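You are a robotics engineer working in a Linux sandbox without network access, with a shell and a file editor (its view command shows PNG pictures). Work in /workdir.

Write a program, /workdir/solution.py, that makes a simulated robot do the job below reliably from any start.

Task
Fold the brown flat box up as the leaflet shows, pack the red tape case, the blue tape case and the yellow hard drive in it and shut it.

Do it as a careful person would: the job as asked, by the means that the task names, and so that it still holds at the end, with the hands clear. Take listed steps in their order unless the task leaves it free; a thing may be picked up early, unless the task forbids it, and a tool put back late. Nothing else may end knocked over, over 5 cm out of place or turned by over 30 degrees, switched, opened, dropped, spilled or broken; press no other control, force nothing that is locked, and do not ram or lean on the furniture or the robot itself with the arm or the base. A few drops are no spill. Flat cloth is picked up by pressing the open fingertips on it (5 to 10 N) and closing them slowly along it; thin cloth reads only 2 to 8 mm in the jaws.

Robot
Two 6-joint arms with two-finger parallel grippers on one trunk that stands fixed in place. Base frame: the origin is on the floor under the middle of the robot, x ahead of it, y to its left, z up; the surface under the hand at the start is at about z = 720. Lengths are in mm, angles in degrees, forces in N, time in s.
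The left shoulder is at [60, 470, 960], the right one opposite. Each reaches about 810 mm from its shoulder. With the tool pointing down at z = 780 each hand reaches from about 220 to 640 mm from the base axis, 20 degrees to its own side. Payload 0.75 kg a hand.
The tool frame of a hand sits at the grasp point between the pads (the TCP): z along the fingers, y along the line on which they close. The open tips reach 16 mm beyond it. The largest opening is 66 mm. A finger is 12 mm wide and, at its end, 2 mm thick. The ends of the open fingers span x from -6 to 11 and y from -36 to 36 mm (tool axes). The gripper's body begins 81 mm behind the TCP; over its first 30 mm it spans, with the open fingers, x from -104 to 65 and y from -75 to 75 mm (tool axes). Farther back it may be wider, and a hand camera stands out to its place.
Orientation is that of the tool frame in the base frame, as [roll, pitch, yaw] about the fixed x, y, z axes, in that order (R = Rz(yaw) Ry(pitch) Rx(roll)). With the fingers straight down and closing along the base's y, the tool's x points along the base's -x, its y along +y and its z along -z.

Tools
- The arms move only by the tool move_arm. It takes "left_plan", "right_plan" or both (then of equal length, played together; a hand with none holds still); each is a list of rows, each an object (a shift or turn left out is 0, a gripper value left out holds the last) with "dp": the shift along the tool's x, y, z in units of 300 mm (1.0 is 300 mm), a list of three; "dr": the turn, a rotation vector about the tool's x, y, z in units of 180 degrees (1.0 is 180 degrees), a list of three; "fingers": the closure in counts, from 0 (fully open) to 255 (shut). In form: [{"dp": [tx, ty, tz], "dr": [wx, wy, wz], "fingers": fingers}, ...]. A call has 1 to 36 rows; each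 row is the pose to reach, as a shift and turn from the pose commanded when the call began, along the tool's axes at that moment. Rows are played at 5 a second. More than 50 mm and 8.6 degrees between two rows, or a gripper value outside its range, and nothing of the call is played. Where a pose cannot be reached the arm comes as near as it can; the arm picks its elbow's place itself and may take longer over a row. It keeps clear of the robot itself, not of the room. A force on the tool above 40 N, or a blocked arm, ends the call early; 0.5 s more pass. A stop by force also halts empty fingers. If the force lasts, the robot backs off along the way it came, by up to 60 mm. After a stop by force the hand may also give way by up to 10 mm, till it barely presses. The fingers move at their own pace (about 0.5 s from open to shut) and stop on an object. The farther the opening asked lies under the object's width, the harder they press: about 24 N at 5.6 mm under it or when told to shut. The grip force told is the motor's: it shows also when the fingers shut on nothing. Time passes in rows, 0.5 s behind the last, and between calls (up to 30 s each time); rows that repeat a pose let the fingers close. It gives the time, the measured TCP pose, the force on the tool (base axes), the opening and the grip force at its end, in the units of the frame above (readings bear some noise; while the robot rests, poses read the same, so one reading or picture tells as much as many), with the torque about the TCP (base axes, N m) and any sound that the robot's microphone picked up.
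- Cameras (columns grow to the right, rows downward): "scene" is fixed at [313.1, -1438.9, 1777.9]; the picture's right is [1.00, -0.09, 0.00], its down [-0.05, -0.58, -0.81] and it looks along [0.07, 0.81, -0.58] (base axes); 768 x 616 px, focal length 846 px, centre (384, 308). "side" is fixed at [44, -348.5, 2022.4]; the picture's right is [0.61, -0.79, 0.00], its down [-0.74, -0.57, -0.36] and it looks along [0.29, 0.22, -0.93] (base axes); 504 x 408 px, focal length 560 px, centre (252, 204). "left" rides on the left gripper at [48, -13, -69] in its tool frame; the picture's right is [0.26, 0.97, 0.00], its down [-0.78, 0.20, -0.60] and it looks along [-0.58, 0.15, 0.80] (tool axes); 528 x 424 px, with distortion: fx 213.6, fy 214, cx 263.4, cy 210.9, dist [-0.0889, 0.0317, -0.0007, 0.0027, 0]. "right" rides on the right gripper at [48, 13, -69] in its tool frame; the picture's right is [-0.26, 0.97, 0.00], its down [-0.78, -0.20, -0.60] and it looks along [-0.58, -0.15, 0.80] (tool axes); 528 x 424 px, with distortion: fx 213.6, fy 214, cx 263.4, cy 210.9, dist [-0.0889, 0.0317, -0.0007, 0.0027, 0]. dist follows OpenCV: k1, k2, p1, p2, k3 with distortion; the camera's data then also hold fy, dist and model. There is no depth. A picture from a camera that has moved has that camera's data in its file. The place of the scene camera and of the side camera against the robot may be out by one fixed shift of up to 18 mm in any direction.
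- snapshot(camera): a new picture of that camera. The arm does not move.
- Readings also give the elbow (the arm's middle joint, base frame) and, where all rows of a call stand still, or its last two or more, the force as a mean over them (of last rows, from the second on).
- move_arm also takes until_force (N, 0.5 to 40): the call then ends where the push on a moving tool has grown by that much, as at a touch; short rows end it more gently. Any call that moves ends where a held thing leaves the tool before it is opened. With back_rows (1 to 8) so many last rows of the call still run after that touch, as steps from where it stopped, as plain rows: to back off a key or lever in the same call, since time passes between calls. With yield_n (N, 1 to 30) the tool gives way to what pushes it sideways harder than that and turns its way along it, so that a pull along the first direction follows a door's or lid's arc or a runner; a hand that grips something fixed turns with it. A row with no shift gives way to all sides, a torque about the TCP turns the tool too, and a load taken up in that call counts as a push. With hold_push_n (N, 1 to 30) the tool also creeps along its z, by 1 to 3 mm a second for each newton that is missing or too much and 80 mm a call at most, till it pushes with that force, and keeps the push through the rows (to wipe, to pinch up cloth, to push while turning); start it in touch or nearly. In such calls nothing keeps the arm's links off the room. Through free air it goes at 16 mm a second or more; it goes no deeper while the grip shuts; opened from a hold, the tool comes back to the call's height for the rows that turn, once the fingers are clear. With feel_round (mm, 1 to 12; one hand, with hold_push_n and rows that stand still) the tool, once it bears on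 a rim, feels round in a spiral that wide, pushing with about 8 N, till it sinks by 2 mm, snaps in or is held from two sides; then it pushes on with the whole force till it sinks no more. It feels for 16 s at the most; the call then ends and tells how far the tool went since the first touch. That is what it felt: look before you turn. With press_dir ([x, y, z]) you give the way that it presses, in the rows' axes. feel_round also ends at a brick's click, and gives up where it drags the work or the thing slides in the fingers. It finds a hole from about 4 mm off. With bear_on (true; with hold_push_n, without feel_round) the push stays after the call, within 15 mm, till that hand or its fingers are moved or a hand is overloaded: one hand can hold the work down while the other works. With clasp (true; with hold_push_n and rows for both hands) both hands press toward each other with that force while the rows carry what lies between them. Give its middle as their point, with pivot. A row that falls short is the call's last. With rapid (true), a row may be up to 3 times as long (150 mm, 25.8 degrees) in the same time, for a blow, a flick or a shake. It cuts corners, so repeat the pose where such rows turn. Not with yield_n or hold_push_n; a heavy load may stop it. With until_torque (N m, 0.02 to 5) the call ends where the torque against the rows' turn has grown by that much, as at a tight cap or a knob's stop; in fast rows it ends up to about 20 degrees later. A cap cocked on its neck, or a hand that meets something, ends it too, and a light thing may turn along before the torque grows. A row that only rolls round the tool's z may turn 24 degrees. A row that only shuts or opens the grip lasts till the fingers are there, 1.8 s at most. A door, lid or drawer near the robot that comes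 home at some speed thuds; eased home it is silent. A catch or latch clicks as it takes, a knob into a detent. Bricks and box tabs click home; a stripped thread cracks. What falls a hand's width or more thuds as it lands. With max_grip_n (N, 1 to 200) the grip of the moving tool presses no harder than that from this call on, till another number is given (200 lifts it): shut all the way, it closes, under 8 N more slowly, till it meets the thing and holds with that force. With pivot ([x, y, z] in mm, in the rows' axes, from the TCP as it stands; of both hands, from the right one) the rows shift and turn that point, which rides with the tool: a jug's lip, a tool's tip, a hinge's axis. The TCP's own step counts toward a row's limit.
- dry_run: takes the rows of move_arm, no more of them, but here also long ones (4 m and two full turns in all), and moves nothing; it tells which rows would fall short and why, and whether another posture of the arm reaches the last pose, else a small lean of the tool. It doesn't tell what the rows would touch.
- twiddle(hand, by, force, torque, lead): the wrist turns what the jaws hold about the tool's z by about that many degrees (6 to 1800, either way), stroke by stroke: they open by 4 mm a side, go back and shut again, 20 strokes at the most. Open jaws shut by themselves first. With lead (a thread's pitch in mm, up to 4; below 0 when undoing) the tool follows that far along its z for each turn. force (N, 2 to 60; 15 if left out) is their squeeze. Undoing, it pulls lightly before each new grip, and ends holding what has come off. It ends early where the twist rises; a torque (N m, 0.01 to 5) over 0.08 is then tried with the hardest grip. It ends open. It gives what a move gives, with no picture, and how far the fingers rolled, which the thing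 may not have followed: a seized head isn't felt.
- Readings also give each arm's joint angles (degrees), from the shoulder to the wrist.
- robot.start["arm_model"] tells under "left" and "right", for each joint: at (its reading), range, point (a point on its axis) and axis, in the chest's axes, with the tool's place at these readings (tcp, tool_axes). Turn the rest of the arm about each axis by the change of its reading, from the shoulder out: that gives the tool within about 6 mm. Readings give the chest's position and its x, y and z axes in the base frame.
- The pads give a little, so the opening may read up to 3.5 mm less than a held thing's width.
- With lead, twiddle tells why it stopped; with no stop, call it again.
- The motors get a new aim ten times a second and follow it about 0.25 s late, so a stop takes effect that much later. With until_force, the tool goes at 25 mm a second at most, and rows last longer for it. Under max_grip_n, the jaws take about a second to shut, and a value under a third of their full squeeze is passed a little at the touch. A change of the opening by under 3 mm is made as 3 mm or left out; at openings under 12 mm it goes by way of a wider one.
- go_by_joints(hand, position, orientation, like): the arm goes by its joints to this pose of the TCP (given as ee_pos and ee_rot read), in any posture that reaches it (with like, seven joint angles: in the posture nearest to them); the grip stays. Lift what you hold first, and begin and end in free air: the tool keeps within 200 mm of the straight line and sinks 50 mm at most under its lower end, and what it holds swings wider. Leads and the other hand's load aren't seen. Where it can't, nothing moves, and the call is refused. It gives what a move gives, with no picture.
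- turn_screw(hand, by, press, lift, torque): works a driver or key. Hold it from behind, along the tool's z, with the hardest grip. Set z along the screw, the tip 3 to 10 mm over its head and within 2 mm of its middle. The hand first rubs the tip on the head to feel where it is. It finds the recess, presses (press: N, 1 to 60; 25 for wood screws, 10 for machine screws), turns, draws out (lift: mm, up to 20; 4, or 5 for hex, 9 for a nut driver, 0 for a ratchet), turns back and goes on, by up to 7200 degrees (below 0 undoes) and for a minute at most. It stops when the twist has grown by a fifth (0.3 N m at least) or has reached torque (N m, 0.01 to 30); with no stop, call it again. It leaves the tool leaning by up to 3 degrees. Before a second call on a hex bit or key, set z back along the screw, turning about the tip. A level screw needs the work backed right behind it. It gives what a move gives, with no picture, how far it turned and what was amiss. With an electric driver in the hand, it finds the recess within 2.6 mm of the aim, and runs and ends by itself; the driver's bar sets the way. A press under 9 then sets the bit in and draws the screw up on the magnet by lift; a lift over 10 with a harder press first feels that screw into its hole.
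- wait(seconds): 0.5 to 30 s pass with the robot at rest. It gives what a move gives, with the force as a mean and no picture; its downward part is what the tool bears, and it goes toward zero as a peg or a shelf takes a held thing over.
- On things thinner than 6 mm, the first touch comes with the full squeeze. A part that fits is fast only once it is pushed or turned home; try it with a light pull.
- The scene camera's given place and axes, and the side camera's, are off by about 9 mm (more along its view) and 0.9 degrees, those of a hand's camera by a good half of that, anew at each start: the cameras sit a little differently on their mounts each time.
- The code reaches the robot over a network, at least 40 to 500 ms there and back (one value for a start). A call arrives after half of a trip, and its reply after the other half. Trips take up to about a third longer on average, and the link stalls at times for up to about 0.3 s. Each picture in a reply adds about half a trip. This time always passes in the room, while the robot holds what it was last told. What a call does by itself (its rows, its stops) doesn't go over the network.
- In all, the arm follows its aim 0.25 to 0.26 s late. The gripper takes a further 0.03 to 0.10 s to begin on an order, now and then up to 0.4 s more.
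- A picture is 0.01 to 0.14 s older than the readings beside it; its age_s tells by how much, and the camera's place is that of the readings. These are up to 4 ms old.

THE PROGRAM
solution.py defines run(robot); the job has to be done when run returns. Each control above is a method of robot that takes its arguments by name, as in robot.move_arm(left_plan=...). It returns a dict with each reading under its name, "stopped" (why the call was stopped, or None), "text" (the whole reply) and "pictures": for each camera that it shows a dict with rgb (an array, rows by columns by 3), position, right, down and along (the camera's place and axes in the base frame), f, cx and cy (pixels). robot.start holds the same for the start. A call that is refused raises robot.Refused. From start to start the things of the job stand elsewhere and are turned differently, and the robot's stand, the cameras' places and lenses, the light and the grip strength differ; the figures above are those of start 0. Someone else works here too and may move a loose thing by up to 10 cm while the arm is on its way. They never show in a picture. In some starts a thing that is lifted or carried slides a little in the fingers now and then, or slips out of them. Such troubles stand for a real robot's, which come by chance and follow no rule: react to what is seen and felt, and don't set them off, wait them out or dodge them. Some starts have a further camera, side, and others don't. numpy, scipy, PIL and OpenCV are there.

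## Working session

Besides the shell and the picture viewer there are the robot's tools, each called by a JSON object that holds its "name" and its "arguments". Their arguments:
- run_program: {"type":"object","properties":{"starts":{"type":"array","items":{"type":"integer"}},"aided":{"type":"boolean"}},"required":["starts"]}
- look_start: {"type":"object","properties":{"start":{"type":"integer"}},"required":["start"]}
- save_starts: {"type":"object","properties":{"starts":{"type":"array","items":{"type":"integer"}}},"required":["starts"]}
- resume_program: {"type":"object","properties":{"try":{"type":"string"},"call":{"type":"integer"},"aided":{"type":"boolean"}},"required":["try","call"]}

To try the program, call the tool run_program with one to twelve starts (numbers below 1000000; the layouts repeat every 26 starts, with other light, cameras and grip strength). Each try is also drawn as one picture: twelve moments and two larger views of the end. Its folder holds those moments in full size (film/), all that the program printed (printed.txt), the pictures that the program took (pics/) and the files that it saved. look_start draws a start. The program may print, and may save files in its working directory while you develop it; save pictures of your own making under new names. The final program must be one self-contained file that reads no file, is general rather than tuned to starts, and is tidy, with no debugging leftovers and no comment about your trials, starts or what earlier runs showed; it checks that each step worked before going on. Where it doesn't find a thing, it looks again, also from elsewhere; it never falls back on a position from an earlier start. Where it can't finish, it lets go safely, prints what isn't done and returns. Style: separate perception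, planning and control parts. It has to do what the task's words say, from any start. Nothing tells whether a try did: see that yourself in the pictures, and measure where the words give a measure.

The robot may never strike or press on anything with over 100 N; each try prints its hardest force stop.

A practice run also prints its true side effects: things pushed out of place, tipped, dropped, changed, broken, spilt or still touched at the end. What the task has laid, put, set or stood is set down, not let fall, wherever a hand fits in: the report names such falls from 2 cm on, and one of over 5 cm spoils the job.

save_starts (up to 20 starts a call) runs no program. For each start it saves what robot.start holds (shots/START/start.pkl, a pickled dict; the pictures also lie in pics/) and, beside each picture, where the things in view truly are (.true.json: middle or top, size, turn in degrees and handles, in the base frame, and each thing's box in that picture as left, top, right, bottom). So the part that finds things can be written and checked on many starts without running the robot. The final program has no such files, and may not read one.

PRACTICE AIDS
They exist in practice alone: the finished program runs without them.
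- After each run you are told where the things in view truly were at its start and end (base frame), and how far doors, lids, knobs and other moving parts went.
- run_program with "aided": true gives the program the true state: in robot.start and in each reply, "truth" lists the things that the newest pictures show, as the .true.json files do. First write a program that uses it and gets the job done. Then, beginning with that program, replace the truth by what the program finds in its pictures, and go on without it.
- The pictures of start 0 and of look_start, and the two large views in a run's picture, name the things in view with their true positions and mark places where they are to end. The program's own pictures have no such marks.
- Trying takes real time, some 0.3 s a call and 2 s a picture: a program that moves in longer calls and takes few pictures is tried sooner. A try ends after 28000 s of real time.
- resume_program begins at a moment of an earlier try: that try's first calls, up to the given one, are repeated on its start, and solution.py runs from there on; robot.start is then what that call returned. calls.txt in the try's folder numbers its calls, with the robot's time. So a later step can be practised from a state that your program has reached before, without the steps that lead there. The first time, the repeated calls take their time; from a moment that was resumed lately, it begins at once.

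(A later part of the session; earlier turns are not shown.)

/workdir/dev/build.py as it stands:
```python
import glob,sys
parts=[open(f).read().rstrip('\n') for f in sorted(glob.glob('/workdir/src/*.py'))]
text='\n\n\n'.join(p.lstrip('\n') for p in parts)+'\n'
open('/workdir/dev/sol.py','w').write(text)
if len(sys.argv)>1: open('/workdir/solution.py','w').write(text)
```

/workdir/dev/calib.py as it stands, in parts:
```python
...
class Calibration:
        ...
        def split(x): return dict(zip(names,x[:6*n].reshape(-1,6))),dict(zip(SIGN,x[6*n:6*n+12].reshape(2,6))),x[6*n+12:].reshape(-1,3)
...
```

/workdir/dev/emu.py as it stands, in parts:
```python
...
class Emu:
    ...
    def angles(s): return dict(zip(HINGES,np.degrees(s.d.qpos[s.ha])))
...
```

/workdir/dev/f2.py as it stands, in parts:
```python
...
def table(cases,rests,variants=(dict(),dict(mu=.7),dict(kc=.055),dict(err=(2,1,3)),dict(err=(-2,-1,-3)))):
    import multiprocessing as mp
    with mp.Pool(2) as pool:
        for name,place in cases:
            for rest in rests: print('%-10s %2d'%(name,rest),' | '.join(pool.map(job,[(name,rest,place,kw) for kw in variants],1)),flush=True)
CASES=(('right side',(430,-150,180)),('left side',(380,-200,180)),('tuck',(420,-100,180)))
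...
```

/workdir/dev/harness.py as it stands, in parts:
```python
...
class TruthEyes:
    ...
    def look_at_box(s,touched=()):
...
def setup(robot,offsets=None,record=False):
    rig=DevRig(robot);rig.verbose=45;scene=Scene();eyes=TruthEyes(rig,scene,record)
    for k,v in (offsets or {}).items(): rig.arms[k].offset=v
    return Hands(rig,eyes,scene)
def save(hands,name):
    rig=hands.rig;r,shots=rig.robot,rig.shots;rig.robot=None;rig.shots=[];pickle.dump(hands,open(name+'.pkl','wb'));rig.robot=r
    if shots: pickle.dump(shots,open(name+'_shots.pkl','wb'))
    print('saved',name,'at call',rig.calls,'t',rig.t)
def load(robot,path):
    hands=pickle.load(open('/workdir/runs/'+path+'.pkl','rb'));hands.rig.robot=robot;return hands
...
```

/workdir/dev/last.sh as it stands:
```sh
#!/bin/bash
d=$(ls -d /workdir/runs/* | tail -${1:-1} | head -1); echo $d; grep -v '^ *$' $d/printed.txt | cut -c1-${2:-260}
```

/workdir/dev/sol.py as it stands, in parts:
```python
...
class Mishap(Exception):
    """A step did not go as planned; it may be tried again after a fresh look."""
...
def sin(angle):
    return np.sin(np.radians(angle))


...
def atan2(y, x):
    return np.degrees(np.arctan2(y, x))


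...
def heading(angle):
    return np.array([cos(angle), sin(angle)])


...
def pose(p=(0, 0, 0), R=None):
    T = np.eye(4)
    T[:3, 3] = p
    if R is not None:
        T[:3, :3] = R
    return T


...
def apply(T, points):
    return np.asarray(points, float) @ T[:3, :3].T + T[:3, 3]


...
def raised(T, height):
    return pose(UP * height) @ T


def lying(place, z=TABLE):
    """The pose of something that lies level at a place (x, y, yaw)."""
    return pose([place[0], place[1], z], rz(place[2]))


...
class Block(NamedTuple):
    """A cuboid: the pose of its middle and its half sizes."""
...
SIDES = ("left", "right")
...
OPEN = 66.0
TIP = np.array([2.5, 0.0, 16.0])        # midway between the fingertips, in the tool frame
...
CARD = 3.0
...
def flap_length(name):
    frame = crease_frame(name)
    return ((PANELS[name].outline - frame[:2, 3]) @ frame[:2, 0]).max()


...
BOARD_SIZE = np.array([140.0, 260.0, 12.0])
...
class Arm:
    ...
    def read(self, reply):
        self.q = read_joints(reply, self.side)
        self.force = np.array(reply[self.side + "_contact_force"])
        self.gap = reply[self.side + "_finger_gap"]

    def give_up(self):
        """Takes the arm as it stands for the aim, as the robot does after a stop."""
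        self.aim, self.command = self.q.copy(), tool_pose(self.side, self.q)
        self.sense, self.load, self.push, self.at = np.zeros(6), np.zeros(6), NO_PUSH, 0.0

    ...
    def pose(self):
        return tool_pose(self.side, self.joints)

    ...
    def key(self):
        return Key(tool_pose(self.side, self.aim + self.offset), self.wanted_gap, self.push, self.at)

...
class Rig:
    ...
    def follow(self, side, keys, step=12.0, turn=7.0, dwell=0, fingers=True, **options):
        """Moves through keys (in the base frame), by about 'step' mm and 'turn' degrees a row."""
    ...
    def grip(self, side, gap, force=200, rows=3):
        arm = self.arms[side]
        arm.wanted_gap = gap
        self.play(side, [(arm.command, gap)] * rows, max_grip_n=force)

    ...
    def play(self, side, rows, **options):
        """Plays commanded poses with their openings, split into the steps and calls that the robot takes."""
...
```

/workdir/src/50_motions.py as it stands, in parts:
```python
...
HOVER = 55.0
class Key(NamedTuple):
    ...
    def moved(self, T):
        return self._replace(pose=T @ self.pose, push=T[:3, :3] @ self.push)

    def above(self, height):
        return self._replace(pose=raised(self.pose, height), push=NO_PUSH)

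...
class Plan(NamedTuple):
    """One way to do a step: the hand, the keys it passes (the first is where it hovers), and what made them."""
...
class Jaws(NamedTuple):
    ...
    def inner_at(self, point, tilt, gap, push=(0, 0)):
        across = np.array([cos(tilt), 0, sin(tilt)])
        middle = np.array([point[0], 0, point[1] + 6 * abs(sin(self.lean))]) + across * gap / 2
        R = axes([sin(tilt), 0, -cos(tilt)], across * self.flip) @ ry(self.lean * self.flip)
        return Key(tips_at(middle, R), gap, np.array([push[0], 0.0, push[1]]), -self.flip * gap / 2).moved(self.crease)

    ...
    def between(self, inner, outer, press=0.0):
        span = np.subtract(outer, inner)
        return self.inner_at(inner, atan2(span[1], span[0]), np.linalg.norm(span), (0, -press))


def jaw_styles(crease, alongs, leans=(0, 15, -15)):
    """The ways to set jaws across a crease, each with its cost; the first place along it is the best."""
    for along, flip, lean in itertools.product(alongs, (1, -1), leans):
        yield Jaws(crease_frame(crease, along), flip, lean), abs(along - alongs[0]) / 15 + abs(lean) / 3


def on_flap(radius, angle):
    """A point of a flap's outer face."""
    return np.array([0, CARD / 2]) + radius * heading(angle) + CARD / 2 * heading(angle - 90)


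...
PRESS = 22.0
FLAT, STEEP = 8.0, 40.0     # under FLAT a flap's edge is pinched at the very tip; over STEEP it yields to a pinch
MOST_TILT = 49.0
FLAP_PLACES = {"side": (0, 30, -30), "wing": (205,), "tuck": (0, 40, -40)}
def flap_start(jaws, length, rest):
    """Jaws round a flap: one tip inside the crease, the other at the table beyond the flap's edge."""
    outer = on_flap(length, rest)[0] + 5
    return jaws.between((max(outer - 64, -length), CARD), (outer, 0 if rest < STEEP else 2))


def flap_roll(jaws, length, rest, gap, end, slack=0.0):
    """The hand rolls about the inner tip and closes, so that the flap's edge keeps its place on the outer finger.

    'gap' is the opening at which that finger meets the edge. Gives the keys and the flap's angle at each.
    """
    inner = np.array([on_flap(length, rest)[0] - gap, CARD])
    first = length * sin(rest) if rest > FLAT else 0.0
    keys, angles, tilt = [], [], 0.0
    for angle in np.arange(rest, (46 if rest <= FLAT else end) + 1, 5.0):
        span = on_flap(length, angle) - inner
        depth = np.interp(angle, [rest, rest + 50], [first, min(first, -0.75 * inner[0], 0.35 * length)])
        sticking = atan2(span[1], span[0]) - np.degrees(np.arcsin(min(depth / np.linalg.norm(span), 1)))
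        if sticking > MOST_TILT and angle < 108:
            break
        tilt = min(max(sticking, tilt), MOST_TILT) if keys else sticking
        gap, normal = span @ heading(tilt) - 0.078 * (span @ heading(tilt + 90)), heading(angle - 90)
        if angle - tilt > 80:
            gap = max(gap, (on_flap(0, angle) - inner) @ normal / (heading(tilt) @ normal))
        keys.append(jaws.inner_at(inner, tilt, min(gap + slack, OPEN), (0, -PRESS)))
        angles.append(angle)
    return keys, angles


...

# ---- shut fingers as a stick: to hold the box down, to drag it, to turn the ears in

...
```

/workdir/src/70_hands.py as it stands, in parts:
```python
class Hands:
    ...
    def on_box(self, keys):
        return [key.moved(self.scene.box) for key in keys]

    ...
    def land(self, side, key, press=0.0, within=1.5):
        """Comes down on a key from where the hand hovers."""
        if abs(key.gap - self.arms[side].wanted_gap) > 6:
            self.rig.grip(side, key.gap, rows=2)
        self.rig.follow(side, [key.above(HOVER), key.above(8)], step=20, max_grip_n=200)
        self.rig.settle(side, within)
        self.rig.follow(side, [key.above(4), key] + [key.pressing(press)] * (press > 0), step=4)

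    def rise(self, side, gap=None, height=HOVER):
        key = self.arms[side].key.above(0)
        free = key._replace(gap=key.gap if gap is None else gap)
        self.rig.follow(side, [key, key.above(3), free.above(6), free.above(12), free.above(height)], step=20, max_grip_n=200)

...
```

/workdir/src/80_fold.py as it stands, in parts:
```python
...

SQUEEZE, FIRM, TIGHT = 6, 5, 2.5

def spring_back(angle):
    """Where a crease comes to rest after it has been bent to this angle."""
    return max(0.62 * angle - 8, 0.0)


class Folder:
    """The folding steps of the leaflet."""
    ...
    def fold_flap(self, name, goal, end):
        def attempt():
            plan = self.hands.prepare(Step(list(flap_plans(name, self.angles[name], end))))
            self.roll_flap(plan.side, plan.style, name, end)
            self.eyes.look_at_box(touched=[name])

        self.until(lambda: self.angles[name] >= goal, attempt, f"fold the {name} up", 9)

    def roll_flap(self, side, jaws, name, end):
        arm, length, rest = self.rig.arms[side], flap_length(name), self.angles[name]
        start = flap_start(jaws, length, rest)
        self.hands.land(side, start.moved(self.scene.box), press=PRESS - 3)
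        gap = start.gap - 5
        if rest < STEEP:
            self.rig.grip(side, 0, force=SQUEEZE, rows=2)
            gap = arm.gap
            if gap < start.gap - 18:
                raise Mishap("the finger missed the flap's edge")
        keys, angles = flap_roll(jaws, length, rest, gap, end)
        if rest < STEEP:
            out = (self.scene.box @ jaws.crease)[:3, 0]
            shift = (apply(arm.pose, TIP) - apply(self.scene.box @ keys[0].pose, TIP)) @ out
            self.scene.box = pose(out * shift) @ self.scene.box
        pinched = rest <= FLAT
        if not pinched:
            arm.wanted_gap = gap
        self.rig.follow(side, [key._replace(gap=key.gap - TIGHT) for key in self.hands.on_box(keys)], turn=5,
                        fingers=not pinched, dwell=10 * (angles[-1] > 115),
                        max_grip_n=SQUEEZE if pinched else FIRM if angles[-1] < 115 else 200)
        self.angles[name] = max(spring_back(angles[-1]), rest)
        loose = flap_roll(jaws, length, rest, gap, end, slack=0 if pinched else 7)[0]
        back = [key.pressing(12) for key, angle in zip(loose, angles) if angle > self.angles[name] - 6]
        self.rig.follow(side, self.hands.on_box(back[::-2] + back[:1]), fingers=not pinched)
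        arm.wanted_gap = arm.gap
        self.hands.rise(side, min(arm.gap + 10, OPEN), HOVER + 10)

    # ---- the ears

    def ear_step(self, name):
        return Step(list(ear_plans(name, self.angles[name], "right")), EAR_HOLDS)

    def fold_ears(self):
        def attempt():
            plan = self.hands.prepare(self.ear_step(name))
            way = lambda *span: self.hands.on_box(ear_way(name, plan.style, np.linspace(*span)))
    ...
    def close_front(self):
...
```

```bash
cd /workdir/src; python3 - <<'E'
s=open('50_motions.py').read()
a=s.index("def flap_roll");b=s.index("# ---- shut fingers as a stick")
s=s[:a]+'''def flap_roll(jaws, length, rest, gap, end):
    """The hand rolls about the inner tip and closes, so that the flap's edge keeps its place on the outer finger.

    'gap' is the opening at which that finger meets the edge. Gives the keys of the roll, those that open the jaws
    again, and the angle that the flap reaches.
    """
    inner = np.array([on_flap(length, rest)[0] - gap, CARD])
    first = length * sin(rest) if rest > FLAT else 0.0
    keys, tilt, reached = [], 0.0, rest
    for angle in np.arange(rest, (46 if rest <= FLAT else end) + 1, 5.0):
        span = on_flap(length, angle) - inner
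        depth = np.interp(angle, [rest, rest + 50], [first, min(first, -0.75 * inner[0], 0.35 * length)])
        sticking = atan2(span[1], span[0]) - np.degrees(np.arcsin(min(depth / np.linalg.norm(span), 1)))
        if sticking > MOST_TILT and angle < 108:
            break
        tilt, reached = min(max(sticking, tilt), MOST_TILT) if keys else sticking, angle
        gap, normal = span @ heading(tilt) - 0.078 * (span @ heading(tilt + 90)), heading(angle - 90)
        if angle - tilt > 80:
            gap = max(gap, (on_flap(0, angle) - inner) @ normal / (heading(tilt) @ normal))
        keys.append(jaws.inner_at(inner, tilt, gap, (0, -PRESS)))
    opening = [jaws.inner_at(inner, tilt, wider, (0, -8)) for wider in np.linspace(gap, OPEN, int(OPEN - gap) // 7 + 2)]
    return keys, opening, reached


def flap_plans(name, rest, end):
    length = flap_length(name)
    for jaws, cost in jaw_styles(name, FLAP_PLACES[name.split()[-1]]):
        start = flap_start(jaws, length, rest)
        roll, opening, _ = flap_roll(jaws, length, rest, start.gap - 5, end)
        keys = [start.above(HOVER), start, *roll[::-5][::-1], opening[-1].above(HOVER)]
        yield from (Plan(side, keys, cost, jaws) for side in SIDES)


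'''+s[b:]
open('50_motions.py','w').write(s)
s=open('80_fold.py').read()
a=s.index("    def roll_flap");b=s.index("    # ---- the ears")
s=s[:a]+'''    def roll_flap(self, side, jaws, name, end):
        arm, length, rest = self.rig.arms[side], flap_length(name), self.angles[name]
        start = flap_start(jaws, length, rest)
        self.hands.land(side, start.moved(self.scene.box), press=PRESS - 3)
        gap = start.gap - 5
        if rest < STEEP:
            self.rig.grip(side, gap - 9, force=SQUEEZE, rows=2)
            gap = arm.wanted_gap = arm.gap
            if gap < start.gap - 13:
                raise Mishap("the finger missed the flap's edge")
        roll, opening, reached = flap_roll(jaws, length, rest, gap, end)
        if rest < STEEP:
            out = (self.scene.box @ jaws.crease)[:3, 0]
            shift = (apply(arm.pose, TIP) - apply(self.scene.box @ roll[0].pose, TIP)) @ out
            self.scene.box = pose(out * shift) @ self.scene.box
        self.rig.follow(side, [key._replace(gap=key.gap - TIGHT) for key in self.hands.on_box(roll)], turn=5,
                        dwell=10 * (reached > 115), max_grip_n=FIRM if reached < 115 else 200)
        self.angles[name] = max(spring_back(reached), rest)
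        self.rig.follow(side, self.hands.on_box(opening), max_grip_n=200)
        self.hands.rise(side)

'''+s[b:]
s=s.replace("SQUEEZE, FIRM, TIGHT = 6, 5, 2.5","SQUEEZE, FIRM, TIGHT = 6, 7, 3.5")
open('80_fold.py','w').write(s)
E
cd /workdir/dev; python3 build.py; time OMP_NUM_THREADS=1 python3 f2.py
```

```text
right side  0   1> -0 d 2 F29 |   1> -0 d 2 F27 |   1> -0 d 2 F27 |   1> -0 d 2 F25 |   1>  0 d 0 F33
right side 15  81> 42 d 5 F27 |  81> 42 d 6 F27 |  81> 41 d 8 F27 |  74> 37 d12 F28 |  82> 42 d 2 F29
right side 30 101> 54 d 4 F27 | 100> 54 d 3 F27 | 101> 54 d 3 F27 |  71> 65! d 9 F40 |  99> 53 d 2 F29
right side 42 107> 58 d 6 F32 | 107> 58 d 2 F27 | 108> 58 d 2 F27 | 137> 78 d 8 F26 | 138> 78 d 3 F29
right side 58 144> 82 d 3 F29 | 144> 82 d 3 F30 | 142> 81 d 5 F32 | 142> 81 d 4 F29 | 145> 83 d 2 F29
right side 75 144> 83 d 2 F28 | 144> 82 d 5 F28 | 143> 82 d 7 F28 | 143> 81 d 4 F26 | 145> 83 d 2 F28
left side   0  46> 20 d 2 F34 |  46> 20 d 1 F34 |  46> 20 d 2 F34 |  43> 18 d 1 F29 |   1>  0 d 2 F31
left side  15  73> 37 d 5 F35 |  67> 34 d 9 F36 |  70> 57! d 5 F41 |  70> 35 d 7 F33 |  82> 42 d 3 F35
left side  30 100> 54 d 4 F35 |  85> 44 d 6 F34 |  95> 50 d 9 F35 |  99> 53 d 4 F33 | 102> 55 d 5 F36
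left side  42 109> 59 d 1 F35 | 108> 58 d 0 F35 | 108> 58 d13 F39 |  82> 44 d25 F38 | 107> 58 d 5 F38
left side  58 143> 82 d 1 F36 | 142> 81 d 3 F35 | 139> 79 d 7 F35 | 141> 80 d 3 F34 | 144> 82 d 0 F37
left side  75 143> 82 d 3 F36 | 136> 77 d15 F36 | 134> 77 d19 F36 | 138> 78 d 9 F34 | 144> 82 d 1 F37
tuck        0  43> 19 d 4 F29 |  40> 16 d 4 F27 |  40> 16 d 4 F32 |   0> -0 d 3 F24 |   2> -0 d 0 F34
tuck       15 100> 54 d 2 F27 | 100> 53 d 1 F27 | 100> 53 d 3 F27 |  55> 25 d12 F26 |  98> 52 d 3 F30
tuck       30  91> 85! d13 F44 |  85> 75! d13 F43 |  86> 71! d14 F41 |  86> 80! d12 F57 |  70> 65! d15 F41
tuck       42 141> 80 d 6 F28 | 138> 79 d 9 F27 | 137> 78 d20 F29 | 135> 77 d13 F28 | 141> 80 d 3 F31
tuck       58 138> 78 d 7 F27 | 129> 73 d26 F28 | 127> 72 d30 F32 | 130> 73 d20 F28 | 143> 82 d 4 F27
tuck       75 144> 82 d 5 F26 | 139> 79 d 8 F28 | 134> 77 d16 F31 | 136> 77 d11 F26 | 146> 83 d 3 F27
real	2m0.750s
user	3m23.263s
sys	0m0.146s
```

```bash
cd /workdir/src; python3 - <<'E'
s=open('50_motions.py').read()
s=s.replace("""    'gap' is the opening at which that finger meets the edge. Gives the keys of the roll, those that open the jaws
    again, and the angle that the flap reaches.
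""","""    'gap' is the opening at which that finger meets the edge. Gives the keys of the roll by the flap's angle, and the
    keys that open the jaws again.
""")
s=s.replace("keys, tilt, reached = [], 0.0, rest","keys, tilt = {}, 0.0").replace("tilt, reached = min(max(sticking, tilt), MOST_TILT) if keys else sticking, angle","tilt = min(max(sticking, tilt), MOST_TILT) if keys else sticking")
s=s.replace("keys.append(jaws.inner_at(inner, tilt, gap, (0, -PRESS)))","keys[angle] = jaws.inner_at(inner, tilt, gap, (0, -PRESS))").replace("return keys, opening, reached","return keys, opening")
s=s.replace("roll, opening, _ = flap","roll, opening = flap").replace("*roll[::-5][::-1]","*list(roll.values())[::-5][::-1]")
open('50_motions.py','w').write(s)
s=open('80_fold.py').read()
a=s.index("            self.rig.grip(side, gap - 9");b=s.index("    # ---- the ears")
s=s[:a]+'''            self.rig.grip(side, gap - 12, force=SQUEEZE, rows=2)
            gap = arm.gap
            if gap < start.gap - 15:
                raise Mishap("the finger missed the flap's edge")
        roll, opening = flap_roll(jaws, length, rest, gap, end)
        if rest < STEEP:
            out = (self.scene.box @ jaws.crease)[:3, 0]
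            shift = (apply(arm.pose, TIP) - apply(self.scene.box @ roll[rest].pose, TIP)) @ out
            self.scene.box = pose(out * shift) @ self.scene.box
        tight = lambda low, high, by: self.hands.on_box([key._replace(gap=key.gap - by) for angle, key in roll.items()
                                                         if low < angle <= high])
        self.rig.follow(side, tight(rest, 112, 8 if rest <= FLAT else TIGHT), turn=5, max_grip_n=FIRM)
        if max(roll) > 112:
            self.rig.follow(side, tight(112, end, 2.5), dwell=10, max_grip_n=200)
        self.angles[name] = max(spring_back(max(roll)), rest)
        self.rig.follow(side, self.hands.on_box(opening), max_grip_n=200)
        self.hands.rise(side)

'''+s[b:]
s=s.replace("SQUEEZE, FIRM, TIGHT = 6, 7, 3.5","SQUEEZE, FIRM, TIGHT = 7, 7, 4.5")
open('80_fold.py','w').write(s)
E
cd /workdir/dev; python3 build.py; time OMP_NUM_THREADS=1 python3 f2.py
```

```text
right side  0  46> 20 d 4 F27 |  46> 20 d 4 F26 |  46> 20 d 4 F26 |  44> 18 d 6 F25 |  42> 17 d 2 F29
right side 15  83> 43 d 3 F28 |  82> 43 d 2 F27 |  83> 43 d 2 F27 |  82> 42 d 4 F25 |  84> 43 d 2 F30
right side 30 101> 54 d 5 F27 |  94> 50 d 4 F27 | 101> 54 d 4 F27 |  98> 52 d 5 F25 | 103> 55 d 3 F30
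right side 42 110> 60 d 1 F36 | 109> 59 d 2 F27 | 110> 59 d11 F24 | 137> 78 d 9 F28 | 137> 78 d 3 F32
right side 58 143> 82 d 3 F27 | 143> 82 d 4 F26 | 142> 81 d 5 F27 | 141> 80 d 5 F24 | 144> 83 d 2 F29
right side 75 144> 82 d 2 F27 | 144> 82 d 6 F28 | 143> 82 d 5 F27 | 142> 81 d 5 F27 | 144> 82 d 4 F31
left side   0  46> 20 d 6 F33 |  46> 20 d 5 F33 |  45> 19 d 4 F33 |  44> 18 d 9 F31 |  43> 18 d 5 F27
left side  15  78> 40 d 1 F34 |  67> 34 d 8 F33 |  80> 41 d 7 F33 |  69> 35 d 6 F33 |  82> 42 d 3 F35
left side  30  96> 51 d 5 F34 |  95> 50 d 5 F34 |  95> 51 d 8 F34 |  99> 53 d 5 F33 | 102> 54 d 6 F36
left side  42 111> 60 d11 F32 | 111> 60 d18 F32 | 111> 60 d 1 F32 | 137> 78 d 6 F31 | 107> 58 d 7 F37
left side  58 143> 82 d 1 F32 | 142> 81 d 2 F33 | 140> 80 d 5 F33 | 141> 80 d 5 F31 | 144> 82 d 1 F34
left side  75 143> 82 d 3 F33 | 140> 80 d15 F33 | 135> 77 d17 F33 | 138> 78 d 7 F31 | 144> 82 d 0 F34
tuck        0  45> 19 d 1 F27 |  46> 20 d 9 F27 |  45> 19 d 7 F27 |  44> 18 d 6 F24 |  42> 17 d 2 F28
tuck       15 101> 54 d 2 F27 |  98> 52 d 2 F27 | 101> 54 d15 F27 |  97> 52 d13 F26 | 101> 54 d 1 F27
tuck       30 141> 80 d 4 F28 | 138> 79 d 2 F28 | 138> 79 d 5 F31 | 139> 80 d 3 F30 | 138> 78 d 1 F28
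tuck       42 142> 81 d 5 F27 | 140> 79 d 7 F27 | 137> 78 d18 F29 | 139> 78 d11 F26 | 147> 84 d 4 F32
tuck       58 142> 80 d 4 F28 | 139> 78 d 8 F27 | 128> 73 d25 F32 | 130> 74 d19 F27 | 143> 82 d 3 F27
tuck       75 146> 83 d 3 F25 | 142> 80 d17 F28 | 135> 77 d14 F30 | 135> 77 d10 F26 | 145> 83 d 3 F26
real	2m11.911s
user	3m39.276s
sys	0m0.143s
```

```bash
cd /workdir/dev; cat > f1.py <<'E'
from harness import *
from emu import Emu
t0=time.time()
robot=Emu((400,-77,-178));robot.film=True;hands=setup(robot);F=Folder(hands);hands.eyes.look_at_box();hands.rig.verbose=0
hands.scene.bystanders['board']=Block(lying([521,272,28],726),BOARD_SIZE/2)
F.fold_flap('right side',74,150);F.fold_flap('left side',74,150);print(time.time()-t0)
F.fold_ears();print(time.time()-t0);hands.rig.verbose=100
F.close_front();print(time.time()-t0,robot.latched,robot.d.time)
E
python3 f1.py 2>&1 | cut -c1-150 | head -70
```

```text
10 look box [403, -76] -178.1 rs=20
19 look box [399, -74] -178.3 rs=46
38 look box [403, -108] -177.8 rs=78
fold the left side up: the right arm was stopped: force limit in row 1
66 look box [395, -167] -178.3 ls=20
75 look box [386, -166] -178.4 ls=40
84 look box [393, -167] -178.3 ls=57
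93 look box [390, -167] -178.3 ls=81
18.58201789855957
117 look box [422, -209] -157.1 rfe=77
124 look box [421, -209] -157.5 rbe=78
147 look box [413, -215] -170.0 lfe=82
154 look box [416, -212] -169.1 lbe=77
40.708674907684326
158 r2 tip [-105 34 80] miss [0 -0 -0] F [0 0 0] gap 25 | box [416, -213] -169.2 
159 r4 tip [-105 34 33] miss [0 -1 0] F [0 0 0] gap 25 | box [416, -213] -169.2 
160 r2 tip [-105 34 25] miss [0 -1 0] F [0 0 0] gap 25 | box [416, -213] -169.2 
161 r3 tip [-105 34 25] miss [0 -1 -0] F [-0 -1 2] gap 2 | box [416, -213] -169.2 
162 r8 tip [-105 34 25] miss [0 0 -0] F [0 0 -0] gap 2 | box [396, -153] -159.1 
163 r2 tip [-105 34 25] miss [0 0 -0] F [0 0 0] gap 25 | box [396, -153] -159.1 
164 r7 tip [-105 34 80] miss [-0 -0 0] F [0 0 0] gap 25 | box [396, -153] -159.1 
169 r2 tip [10 45 73] miss [-0 -0 0] F [0 0 0] gap -2 | box [396, -153] -159.1 
170 r4 tip [10 45 11] miss [-0 -0 0] F [0 0 0] gap -2 | box [396, -153] -159.1 
171 r5 tip [11 45 3] miss [1 0 -0] F [1 0 18] gap -2 | box [396, -153] -159.1 
174 l2 tip [0 -145 89] miss [0 0 0] F [0 0 0] gap 66 | box [396, -153] -159.1 
175 l4 tip [0 -145 27] miss [0 0 0] F [0 0 0] gap 66 | box [397, -153] -159.0 
176 l2 tip [0 -145 19] miss [0 0 0] F [0 0 0] gap 66 | box [397, -153] -159.0 
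177 l18 tip [-1 -151 25] miss [-0 0 0] F [0 0 0] gap 66 | box [397, -154] -158.9 to=9 in=11
178 l7 tip [-1 -151 95] miss [-0 -0 -0] F [0 0 0] gap 66 | box [397, -154] -158.9 
179 look box [397, -154] -158.9 
181 l4 tip [-1 -151 33] miss [-1 -1 -0] F [0 0 0] gap 66 | box [397, -154] -158.9 
182 l2 tip [-1 -150 25] miss [-1 -0 0] F [0 0 0] gap 66 | box [397, -154] -158.9 
183 l26 tip [-2 -128 25] miss [0 -0 0] F [0 0 0] gap 66 | box [396, -154] -158.6 fr=8 to=31 in=25
184 l7 tip [-2 -128 95] miss [-0 -0 -0] F [0 0 0] gap 66 | box [396, -154] -158.6 
185 look box [396, -154] -158.6 
188 l4 tip [0 -128 33] miss [0 -0 0] F [0 0 0] gap 66 | box [396, -154] -158.6 
189 l2 tip [0 -128 25] miss [0 -0 0] F [0 0 0] gap 66 | box [396, -154] -158.6 
190 l23 tip [-1 -70 29] miss [3 5 5] F [2 2 15] gap 24 | box [395, -162] -158.2 fr=83 to=58 in=81 rs=89 rfe=89 ls=89 lfe=89
191 r9 tip [4 38 73] miss [-0 1 -0] F [0 0 0] gap -2 | box [392, -163] -157.4 
194 r2 tip [51 -67 83] miss [0 -0 -0] F [0 0 0] gap 56 | box [391, -163] -157.0 
195 r4 tip [51 -67 22] miss [0 -0 0] F [0 0 0] gap 56 | box [391, -163] -157.0 
196 r2 tip [51 -67 13] miss [0 0 -0] F [0 0 0] gap 56 | box [391, -163] -157.0 
197 r11 tip [52 -74 5] miss [2 -1 -2] F [0 -3 -2] gap 8 | box [386, -156] -158.6 fr=90 to=90 in=91
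198 r2 tip [52 -74 5] miss [2 -0 -2] F [0 0 1] gap 30 | box [386, -156] -158.7 tilt2 ba=-3
199 r7 tip [52 -75 77] miss [1 -1 -0] F [0 0 0] gap 30 | box [386, -156] -158.8 tilt3 
200 l8 tip [-4 -69 94] miss [3 0 0] F [0 0 0] gap 66 | box [389, -158] -159.5 ba=0
201 look box [389, -158] -159.5 
51.00081276893616 True 316.00000000078074
```

```bash
cd /workdir/dev; python3 - <<'E'
from exp import *
rig,kw=pickle.load(open('/workdir/runs/007_start17/cal.pkl','rb'))
print({k:a.offset.tolist() for k,a in rig.arm.items()})
E
cat > /workdir/solution.py <<'E'
import sys; sys.path.insert(0,'/workdir/dev')
from harness import *
@guard
def run(robot):
    import exp
    old,kw=pickle.load(open('/workdir/runs/007_start17/cal.pkl','rb'))
    hands=setup(robot,{k:a.offset for k,a in old.arm.items()},record=True);rig=hands.rig;rig.calls=34;F=Folder(hands);hands.eyes.look_at_box()
    # gripper lag
    rig.play('right',[(rig.arms['right'].command,0)]);print('gap',rig.arms['right'].gap,rig.t)
    rig.play('right',[(raised(rig.arms['right'].command,10),66)]);print('gap',rig.arms['right'].gap,rig.t)
    rig.arms['right'].give_up()
    F.fold_flap('right side',74,150);F.fold_flap('left side',74,150);save(hands,'sides')
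    F.fold_ears();save(hands,'ears')
    rig.verbose=100
    F.close_front();save(hands,'front')
E
```

```text
{'right': [-0.8270833021795836, 0.05355442865060195, -0.2407861752121615, 2.2493832879870395, 0.38849022443801867, 1.9504610263607258], 'left': [0.6977209813075957, 0.04587383930370945, 0.3338361248944823, -2.357786627821283, -0.7710274906031693, 3.4955253913920212]}
```

{"name": "resume_program", "arguments": {"try": "007_start17", "call": 34, "aided": true}}

```text
start 17: the program ran to its end; ended at 224 s after 150 calls; force stops 0; side effects: none; picture: runs/018_start17/film.png
truly, at the start (base frame, mm): brown flat box middle [400.0, -77.0, 721.0], turned -178.0 degrees; red tape case middle [481.0, 347.0, 740.0], turned 28.0 degrees; brown flat box inside top [400.0, -79.0, 723.0], turned -178.0 degrees; blue tape case middle [521.0, 272.0, 740.0], turned 28.0 degrees; yellow hard drive middle [561.0, 197.0, 740.0], turned 28.0 degrees; brown flat box right side middle [277.0, -81.0, 721.0], turned to 0.0 degrees (shut 90.0, open 0.0); brown flat box right front ear middle [274.0, 19.0, 721.0], turned to -0.0 degrees (shut 90.0, open 0.0); brown flat box right back ear middle [280.0, -178.0, 721.0], turned to 0.0 degrees (shut 90.0, open 0.0); brown flat box front wall middle [397.0, 21.0, 721.0], turned to -0.0 degrees (shut 90.0, open 0.0); brown flat box wall top middle [397.0, 46.0, 721.0], turned to -0.0 degrees (shut 90.0, open 0.0); brown flat box back wall middle [403.0, -176.0, 721.0], turned to -0.0 degrees (shut 90.0, open 0.0); brown flat box inner wall middle [396.0, 70.0, 721.0], turned to 0.0 degrees (shut 90.0, open 0.0); brown flat box right lid wing middle [293.0, -275.0, 721.0], turned to 0.0 degrees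 (shut 90.0, open 0.0); brown flat box lid middle [406.0, -269.0, 721.0], turned to 0.0 degrees (shut 90.0, open 0.0); brown flat box left side middle [523.0, -74.0, 721.0], turned to 0.0 degrees (shut 90.0, open 0.0); small work board middle [521.0, 272.0, 726.0], turned 28.0 degrees
truly, at the end (base frame, mm): brown flat box middle [402.0, -70.0, 721.0], turned -179.0 degrees; red tape case middle [481.0, 347.0, 740.0], turned 28.0 degrees; blue tape case middle [521.0, 272.0, 740.0], turned 28.0 degrees; yellow hard drive middle [561.0, 197.0, 740.0], turned 28.0 degrees; brown flat box right side middle [279.0, -72.0, 724.0], turned to 5.7 degrees (shut 90.0, open 0.0); brown flat box right back ear middle [281.0, -170.0, 724.0], turned to 0.5 degrees (shut 90.0, open 0.0); brown flat box right front ear middle [277.0, 28.0, 724.0], turned to 0.1 degrees (shut 90.0, open 0.0); brown flat box back wall middle [404.0, -168.0, 722.0], turned to 0.0 degrees (shut 90.0, open 0.0); brown flat box front wall middle [400.0, 29.0, 722.0], turned to 0.1 degrees (shut 90.0, open 0.0); brown flat box wall top middle [400.0, 53.0, 722.0], turned to -0.0 degrees (shut 90.0, open 0.0); brown flat box inner wall middle [399.0, 78.0, 722.0], turned to -0.0 degrees (shut 90.0, open 0.0); brown flat box right lid wing middle [292.0, -266.0, 722.0], turned to 0.1 degrees (shut 90.0, open 0.0); brown flat box lid middle [406.0, -261.0, 722.0], turned to -0.1 degrees (shut 90.0, open 0.0); brown flat box left side middle [525.0, -67.0, 722.0], turned to 0.2 degrees (shut 90.0, open 0.0); brown flat box left back ear middle [527.0, -165.0, 722.0], turned to 0.3 degrees (shut 90.0, open 0.0); brown flat box left front ear middle [523.0, 33.0, 722.0], turned to 0.1 degrees (shut 90.0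, open 0.0)
truly, parts that move: brown flat box right side turns from 90 (shut) to 0 (open) degrees: 0 at the start, 0 to 5.7 on the way, 5.7 at the end; brown flat box right front ear turns from 90 (shut) to 0 (open) degrees: -0 at the start, -0 to 0.2 on the way, 0.1 at the end; brown flat box right back ear turns from 90 (shut) to 0 (open) degrees: 0 at the start, 0 to 0.6 on the way, 0.5 at the end; brown flat box front wall turns from 90 (shut) to 0 (open) degrees: -0 at the start, -0 to 0.2 on the way, 0.1 at the end; brown flat box wall top turns from 90 (shut) to 0 (open) degrees: -0 at the start, -0 to -0 on the way, -0 at the end; brown flat box back wall turns from 90 (shut) to 0 (open) degrees: -0 at the start, -0 to 0.1 on the way, 0 at the end; brown flat box inner wall turns from 90 (shut) to 0 (open) degrees: 0 at the start, 0 to 0 on the way, -0 at the end; brown flat box right lid wing turns from 90 (shut) to 0 (open) degrees: 0 at the start, 0 to 0.2 on the way, 0.1 at the end
```

```bash
cd /workdir/dev; ./last.sh 1 150 | head -42
```

```text
/workdir/runs/018_start17
gap 0.0 45.4
gap 66.0 46.2
46 r4 tip [118 -0 10] miss [0 -0 0] F [0 1 1] gap 66 | box [400, -77] -178.0 
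47 r5 tip [119 2 1] miss [1 1 -0] F [-1 -3 23] gap 66 | box [400, -77] -178.0 
48 r2 tip [119 2 1] miss [1 1 -0] F [-2 -3 23] gap 65 | box [400, -77] -178.0 
49 r9 tip [109 2 15] miss [-2 2 -2] F [1 3 18] gap 51 | box [398, -77] -178.0 
50 r3 tip [115 2 19] miss [-2 -0 1] F [-4 -5 3] gap 66 | box [402, -76] -178.0 
55 look box [402, -76] -178.0 
61 r4 tip [119 -0 9] miss [1 -0 -0] F [1 0 2] gap 66 | box [402, -76] -178.0 
62 r5 tip [119 0 2] miss [1 0 0] F [-4 -4 23] gap 66 | box [402, -76] -178.0 
63 r2 tip [118 0 2] miss [2 1 0] F [-1 -2 22] gap 64 | box [400, -76] -178.0 
64 r9 tip [108 0 16] miss [-3 1 -2] F [0 2 18] gap 50 | box [399, -76] -178.0 
65 r3 tip [115 -0 20] miss [-2 -0 1] F [-4 -4 2] gap 66 | box [402, -75] -178.0 
70 look box [402, -75] -178.0 
76 r4 tip [119 -1 11] miss [1 -1 1] F [1 1 2] gap 66 | box [402, -75] -178.0 
77 r5 tip [120 1 2] miss [2 1 0] F [-4 -4 24] gap 66 | box [402, -75] -178.0 
78 r2 tip [115 1 2] miss [0 2 0] F [-4 -3 23] gap 57 | box [399, -76] -178.0 
79 r9 tip [106 1 16] miss [-3 2 -1] F [-1 4 19] gap 45 | box [398, -76] -178.0 rs=6
80 r4 tip [114 1 21] miss [-4 -1 1] F [-7 -6 2] gap 66 | box [403, -74] -179.0 
85 look box [402, -74] -179.0 
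91 r4 tip [120 2 9] miss [2 2 -1] F [1 1 2] gap 66 | box [402, -74] -179.0 
92 r1 tip [117 -2 9] miss [-1 -2 -1] F [2 3 1] gap 66 | box [402, -74] -179.0 
93 r1 tip [118 0 9] miss [0 0 -0] F [1 2 -2] gap 66 | box [402, -74] -179.0 
94 r5 tip [117 -1 2] miss [-1 -1 0] F [-6 -7 23] gap 65 | box [402, -74] -178.0 
95 r2 tip [115 -2 2] miss [0 -0 0] F [-1 -3 21] gap 61 | box [399, -74] -178.0 
96 r9 tip [106 -1 16] miss [-2 1 -1] F [1 3 18] gap 49 | box [397, -74] -178.0 
97 r4 tip [113 -1 20] miss [-2 -1 1] F [-5 -4 3] gap 66 | box [401, -73] -179.0 
102 look box [401, -73] -179.0 
108 r4 tip [118 -0 10] miss [1 -0 0] F [1 1 1] gap 66 | box [401, -73] -179.0 
109 r5 tip [119 1 2] miss [1 1 0] F [-3 -3 22] gap 66 | box [401, -73] -179.0 
110 r2 tip [118 1 2] miss [1 1 0] F [-2 -0 24] gap 65 | box [400, -74] -179.0 
111 r9 tip [108 2 16] miss [-2 2 -2] F [1 3 19] gap 51 | box [398, -74] -179.0 
112 r3 tip [115 2 20] miss [-2 0 1] F [-5 -3 1] gap 66 | box [402, -73] -179.0 
117 look box [402, -73] -179.0 
123 r4 tip [118 1 10] miss [0 1 0] F [1 2 2] gap 66 | box [402, -73] -179.0 
124 r5 tip [119 -0 2] miss [1 -0 0] F [-5 -5 22] gap 65 | box [402, -73] -179.0 
125 r2 tip [117 -0 2] miss [2 0 0] F [-2 -2 22] gap 61 | box [399, -73] -179.0 
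126 r9 tip [108 -0 16] miss [-2 1 -1] F [1 2 18] gap 49 | box [398, -73] -179.0 
127 r4 tip [115 -0 21] miss [-2 -1 1] F [-5 -5 2] gap 66 | box [401, -72] -179.0 
132 look box [401, -72] -179.0 
138 r4 tip [119 2 9] miss [1 2 -0] F [1 2 2] gap 66 | box [401, -72] -179.0 
```

```bash
cd /workdir/src; python3 - <<'E'
s=open('80_fold.py').read()
s=s.replace("press=PRESS - 3)","press=7 if rest < STEEP else PRESS - 3)").replace("self.rig.grip(side, gap - 12, force=SQUEEZE, rows=2)","self.rig.grip(side, 0, force=SQUEEZE, rows=2)").replace("gap = arm.gap\n","gap = arm.gap\n            arm.wanted_gap = gap - 8\n")
s=s.replace("tight(rest, 112,","tight(rest - 1, 112,").replace("SQUEEZE, FIRM, TIGHT = 7, 7, 4.5","SQUEEZE, FIRM, TIGHT = 8, 8, 4.5").replace("if gap < start.gap - 15:","if gap < start.gap - 17:")
open('80_fold.py','w').write(s)
E
cd /workdir/dev; python3 build.py; sed -i 's/^LAG=10/LAG=5/' emu.py; sed -i '/gripper lag/,+3d' /workdir/solution.py;  OMP_NUM_THREADS=1 python3 -c "
from f2 import *
table(CASES,(0,17,32,44))"
```

```text
right side  0  46> 20 d 5 F24 |  46> 20 d 5 F25 |  46> 20 d 5 F25 |  44> 18 d 7 F24 |  16>  2 d 5 F35
right side 17  87> 46 d 3 F25 |  81> 41 d 2 F25 |  87> 46 d 3 F25 |  79> 41 d 3 F23 |  85> 44 d 2 F27
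right side 32  97> 52 d 3 F23 |  50> 50! d 3 F14 | 100> 54 d 4 F24 |  96> 50 d 5 F22 |  99> 53 d 3 F27
right side 44 138> 78 d 7 F27 | 140> 80 d 4 F27 | 138> 79 d 5 F29 | 138> 78 d 5 F28 | 111> 60 d 2 F27
left side   0  45> 19 d 6 F33 |  44> 19 d 5 F33 |  46> 20 d 6 F33 |  44> 18 d 7 F28 |   1>  0 d 7 F29
left side  17  67> 35 d 7 F32 |  19> 19! d 4 F11 |  69> 35 d 8 F32 |  18> 18! d 1 F10 |  70> 37 d 9 F33
left side  32  36> 36! d 5 F16 |  43> 43! d 4 F13 |  35> 35! d 5 F13 |  35> 35! d 6 F11 |  34> 34! d 2 F13
left side  44 138> 79 d 2 F35 | 137> 78 d 7 F36 | 137> 78 d 6 F35 | 137> 78 d 5 F35 | 112> 61 d 2 F39
tuck        0  46> 19 d 1 F27 |  45> 19 d 3 F27 |  45> 19 d 1 F31 |  44> 18 d 4 F22 |  12> -0 d 5 F34
tuck       17 100> 53 d 1 F27 |  95> 50 d 2 F26 |  99> 53 d16 F26 | 100> 53 d 1 F26 | 103> 55 d 4 F29
tuck       32 138> 79 d 4 F29 | 103> 55 d 3 F22 | 137> 78 d 5 F30 | 101> 54 d 4 F22 | 144> 82 d 3 F32
tuck       44 145> 82 d 3 F28 | 142> 80 d 4 F28 | 136> 78 d14 F29 | 135> 77 d 7 F25 | 143> 81 d 4 F29
```

```bash
cd /workdir/src; python3 - <<'E'
s=open('80_fold.py').read()
a=s.index("    def roll_flap");b=s.index("    # ---- the ears")
s=s[:a]+'''    def roll_flap(self, side, jaws, name, end):
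        arm, length, rest = self.rig.arms[side], flap_length(name), max(self.angles[name], 0.0)
        start, flat = flap_start(jaws, length, rest), rest <= FLAT
        self.hands.land(side, start.moved(self.scene.box), press=8 if flat else PRESS - 3)
        gap = start.gap - 5
        if flat:
            self.rig.grip(side, 0, force=SQUEEZE, rows=2)
            gap = arm.gap
            if gap < start.gap - 17:
                raise Mishap("the finger missed the flap's edge")
        roll, opening = flap_roll(jaws, length, rest, gap, end)
        if flat:
            out = (self.scene.box @ jaws.crease)[:3, 0]
            shift = (apply(arm.pose, TIP) - apply(self.scene.box @ roll[rest].pose, TIP)) @ out
            self.scene.box = pose(out * shift) @ self.scene.box
        tight = lambda low, high, by: self.hands.on_box([key._replace(gap=key.gap - by) for angle, key in roll.items()
                                                         if low <= angle < high])
        self.rig.follow(side, tight(rest, 113, TIGHT), turn=5, fingers=not flat, max_grip_n=SQUEEZE)
        if max(roll) >= 113:
            self.rig.follow(side, tight(113, 180, 2.5), dwell=10, max_grip_n=200)
        self.angles[name] = max(spring_back(max(roll)), rest)
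        arm.wanted_gap = arm.gap
        self.rig.follow(side, self.hands.on_box(opening), max_grip_n=200)
        self.hands.rise(side)

'''+s[b:]
s=s.replace("SQUEEZE, FIRM, TIGHT = 8, 8, 4.5","SQUEEZE, TIGHT = 8, 5.0")
open('80_fold.py','w').write(s)
s=open('50_motions.py').read()
s=s.replace("""    return jaws.between((max(outer - 64, -length), CARD), (outer, 0 if rest < STEEP else 2))""","""    return jaws.between((max(outer - 64, -length), CARD), (outer, 0 if rest <= FLAT else 2))""")
s=s.replace("FLAT, STEEP = 8.0, 40.0     # under FLAT a flap's edge is pinched at the very tip; over STEEP it yields to a pinch","FLAT = 10.0         # up to this angle a flap's edge has to be pinched at the very tip")
s=s.replace("first = length * sin(rest) if rest > FLAT else 0.0","first = length * sin(rest) - 2 * (rest > FLAT)")
open('50_motions.py','w').write(s)
E
cd /workdir/dev; python3 build.py; OMP_NUM_THREADS=1 python3 -c "
from f2 import *
table(CASES,(0,7,13,20,32))"
```

```text
right side  0  46>  9 d23 F24 |  46>  9 d21 F25 |  46>  9 d20 F25 |  41>  9 d20 F24 |  46>  9 d24 F26
right side  7  43> 17 d14 F29 |  43> 17 d12 F28 |  43> 17 d15 F26 |  42> 17 d11 F24 |  48> 21 d15 F26
right side 13  79> 40 d14 F26 |  78> 40 d13 F26 |  79> 40 d14 F26 |  76> 38 d13 F26 |  50> 22 d15 F26
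right side 20  87> 45 d 2 F27 |  86> 45 d 2 F27 |  87> 45 d 2 F27 |  85> 44 d10 F26 |  89> 47 d 2 F28
right side 32 105> 56 d 1 F26 | 104> 56 d 2 F25 | 104> 56 d 2 F26 | 104> 56 d 2 F24 | 105> 56 d 1 F27
left side   0  45>  9 d22 F31 |  44> 19 d 7 F32 |  45> 19 d19 F32 |  41> 16 d16 F36 |  46> 20 d18 F38
left side   7  42> 13 d20 F31 |  42>  9 d21 F31 |  43> 17 d20 F31 |  42>  9 d20 F30 |  48> 21 d20 F33
left side  13  63> 31 d14 F30 |  58> 28 d13 F30 |  67> 33 d13 F30 |  63> 31 d13 F28 |  49> 22 d13 F32
left side  20  75> 37 d14 F28 |  68> 34 d15 F30 |  75> 38 d14 F28 |  70> 36 d16 F27 |  77> 39 d14 F32
left side  32 101> 54 d 3 F27 |  86> 45 d16 F23 |  85> 45 d19 F24 |  86> 46 d19 F24 | 106> 57 d 2 F32
tuck        0  46> 20 d23 F26 |  46> 19 d18 F27 |  46> 19 d21 F26 |  41> 16 d17 F25 |  46> 20 d26 F29
tuck        7  43> 10 d28 F26 |  42> 17 d23 F27 |  42> 11 d27 F27 |  42> 11 d23 F23 |  48> 10 d30 F30
tuck       13  95> 51 d 2 F26 |  90> 47 d 4 F26 |  95> 50 d12 F27 |  91> 48 d14 F27 |  49> 22 d20 F32
tuck       20 139> 79 d 1 F29 | 137> 78 d 5 F32 | 138> 79 d 1 F33 | 138> 79 d 4 F30 | 106> 57 d 0 F32
tuck       32 141> 80 d 1 F27 | 138> 79 d 4 F27 | 138> 79 d 8 F29 | 138> 79 d 5 F26 | 149> 85 d 1 F27
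```

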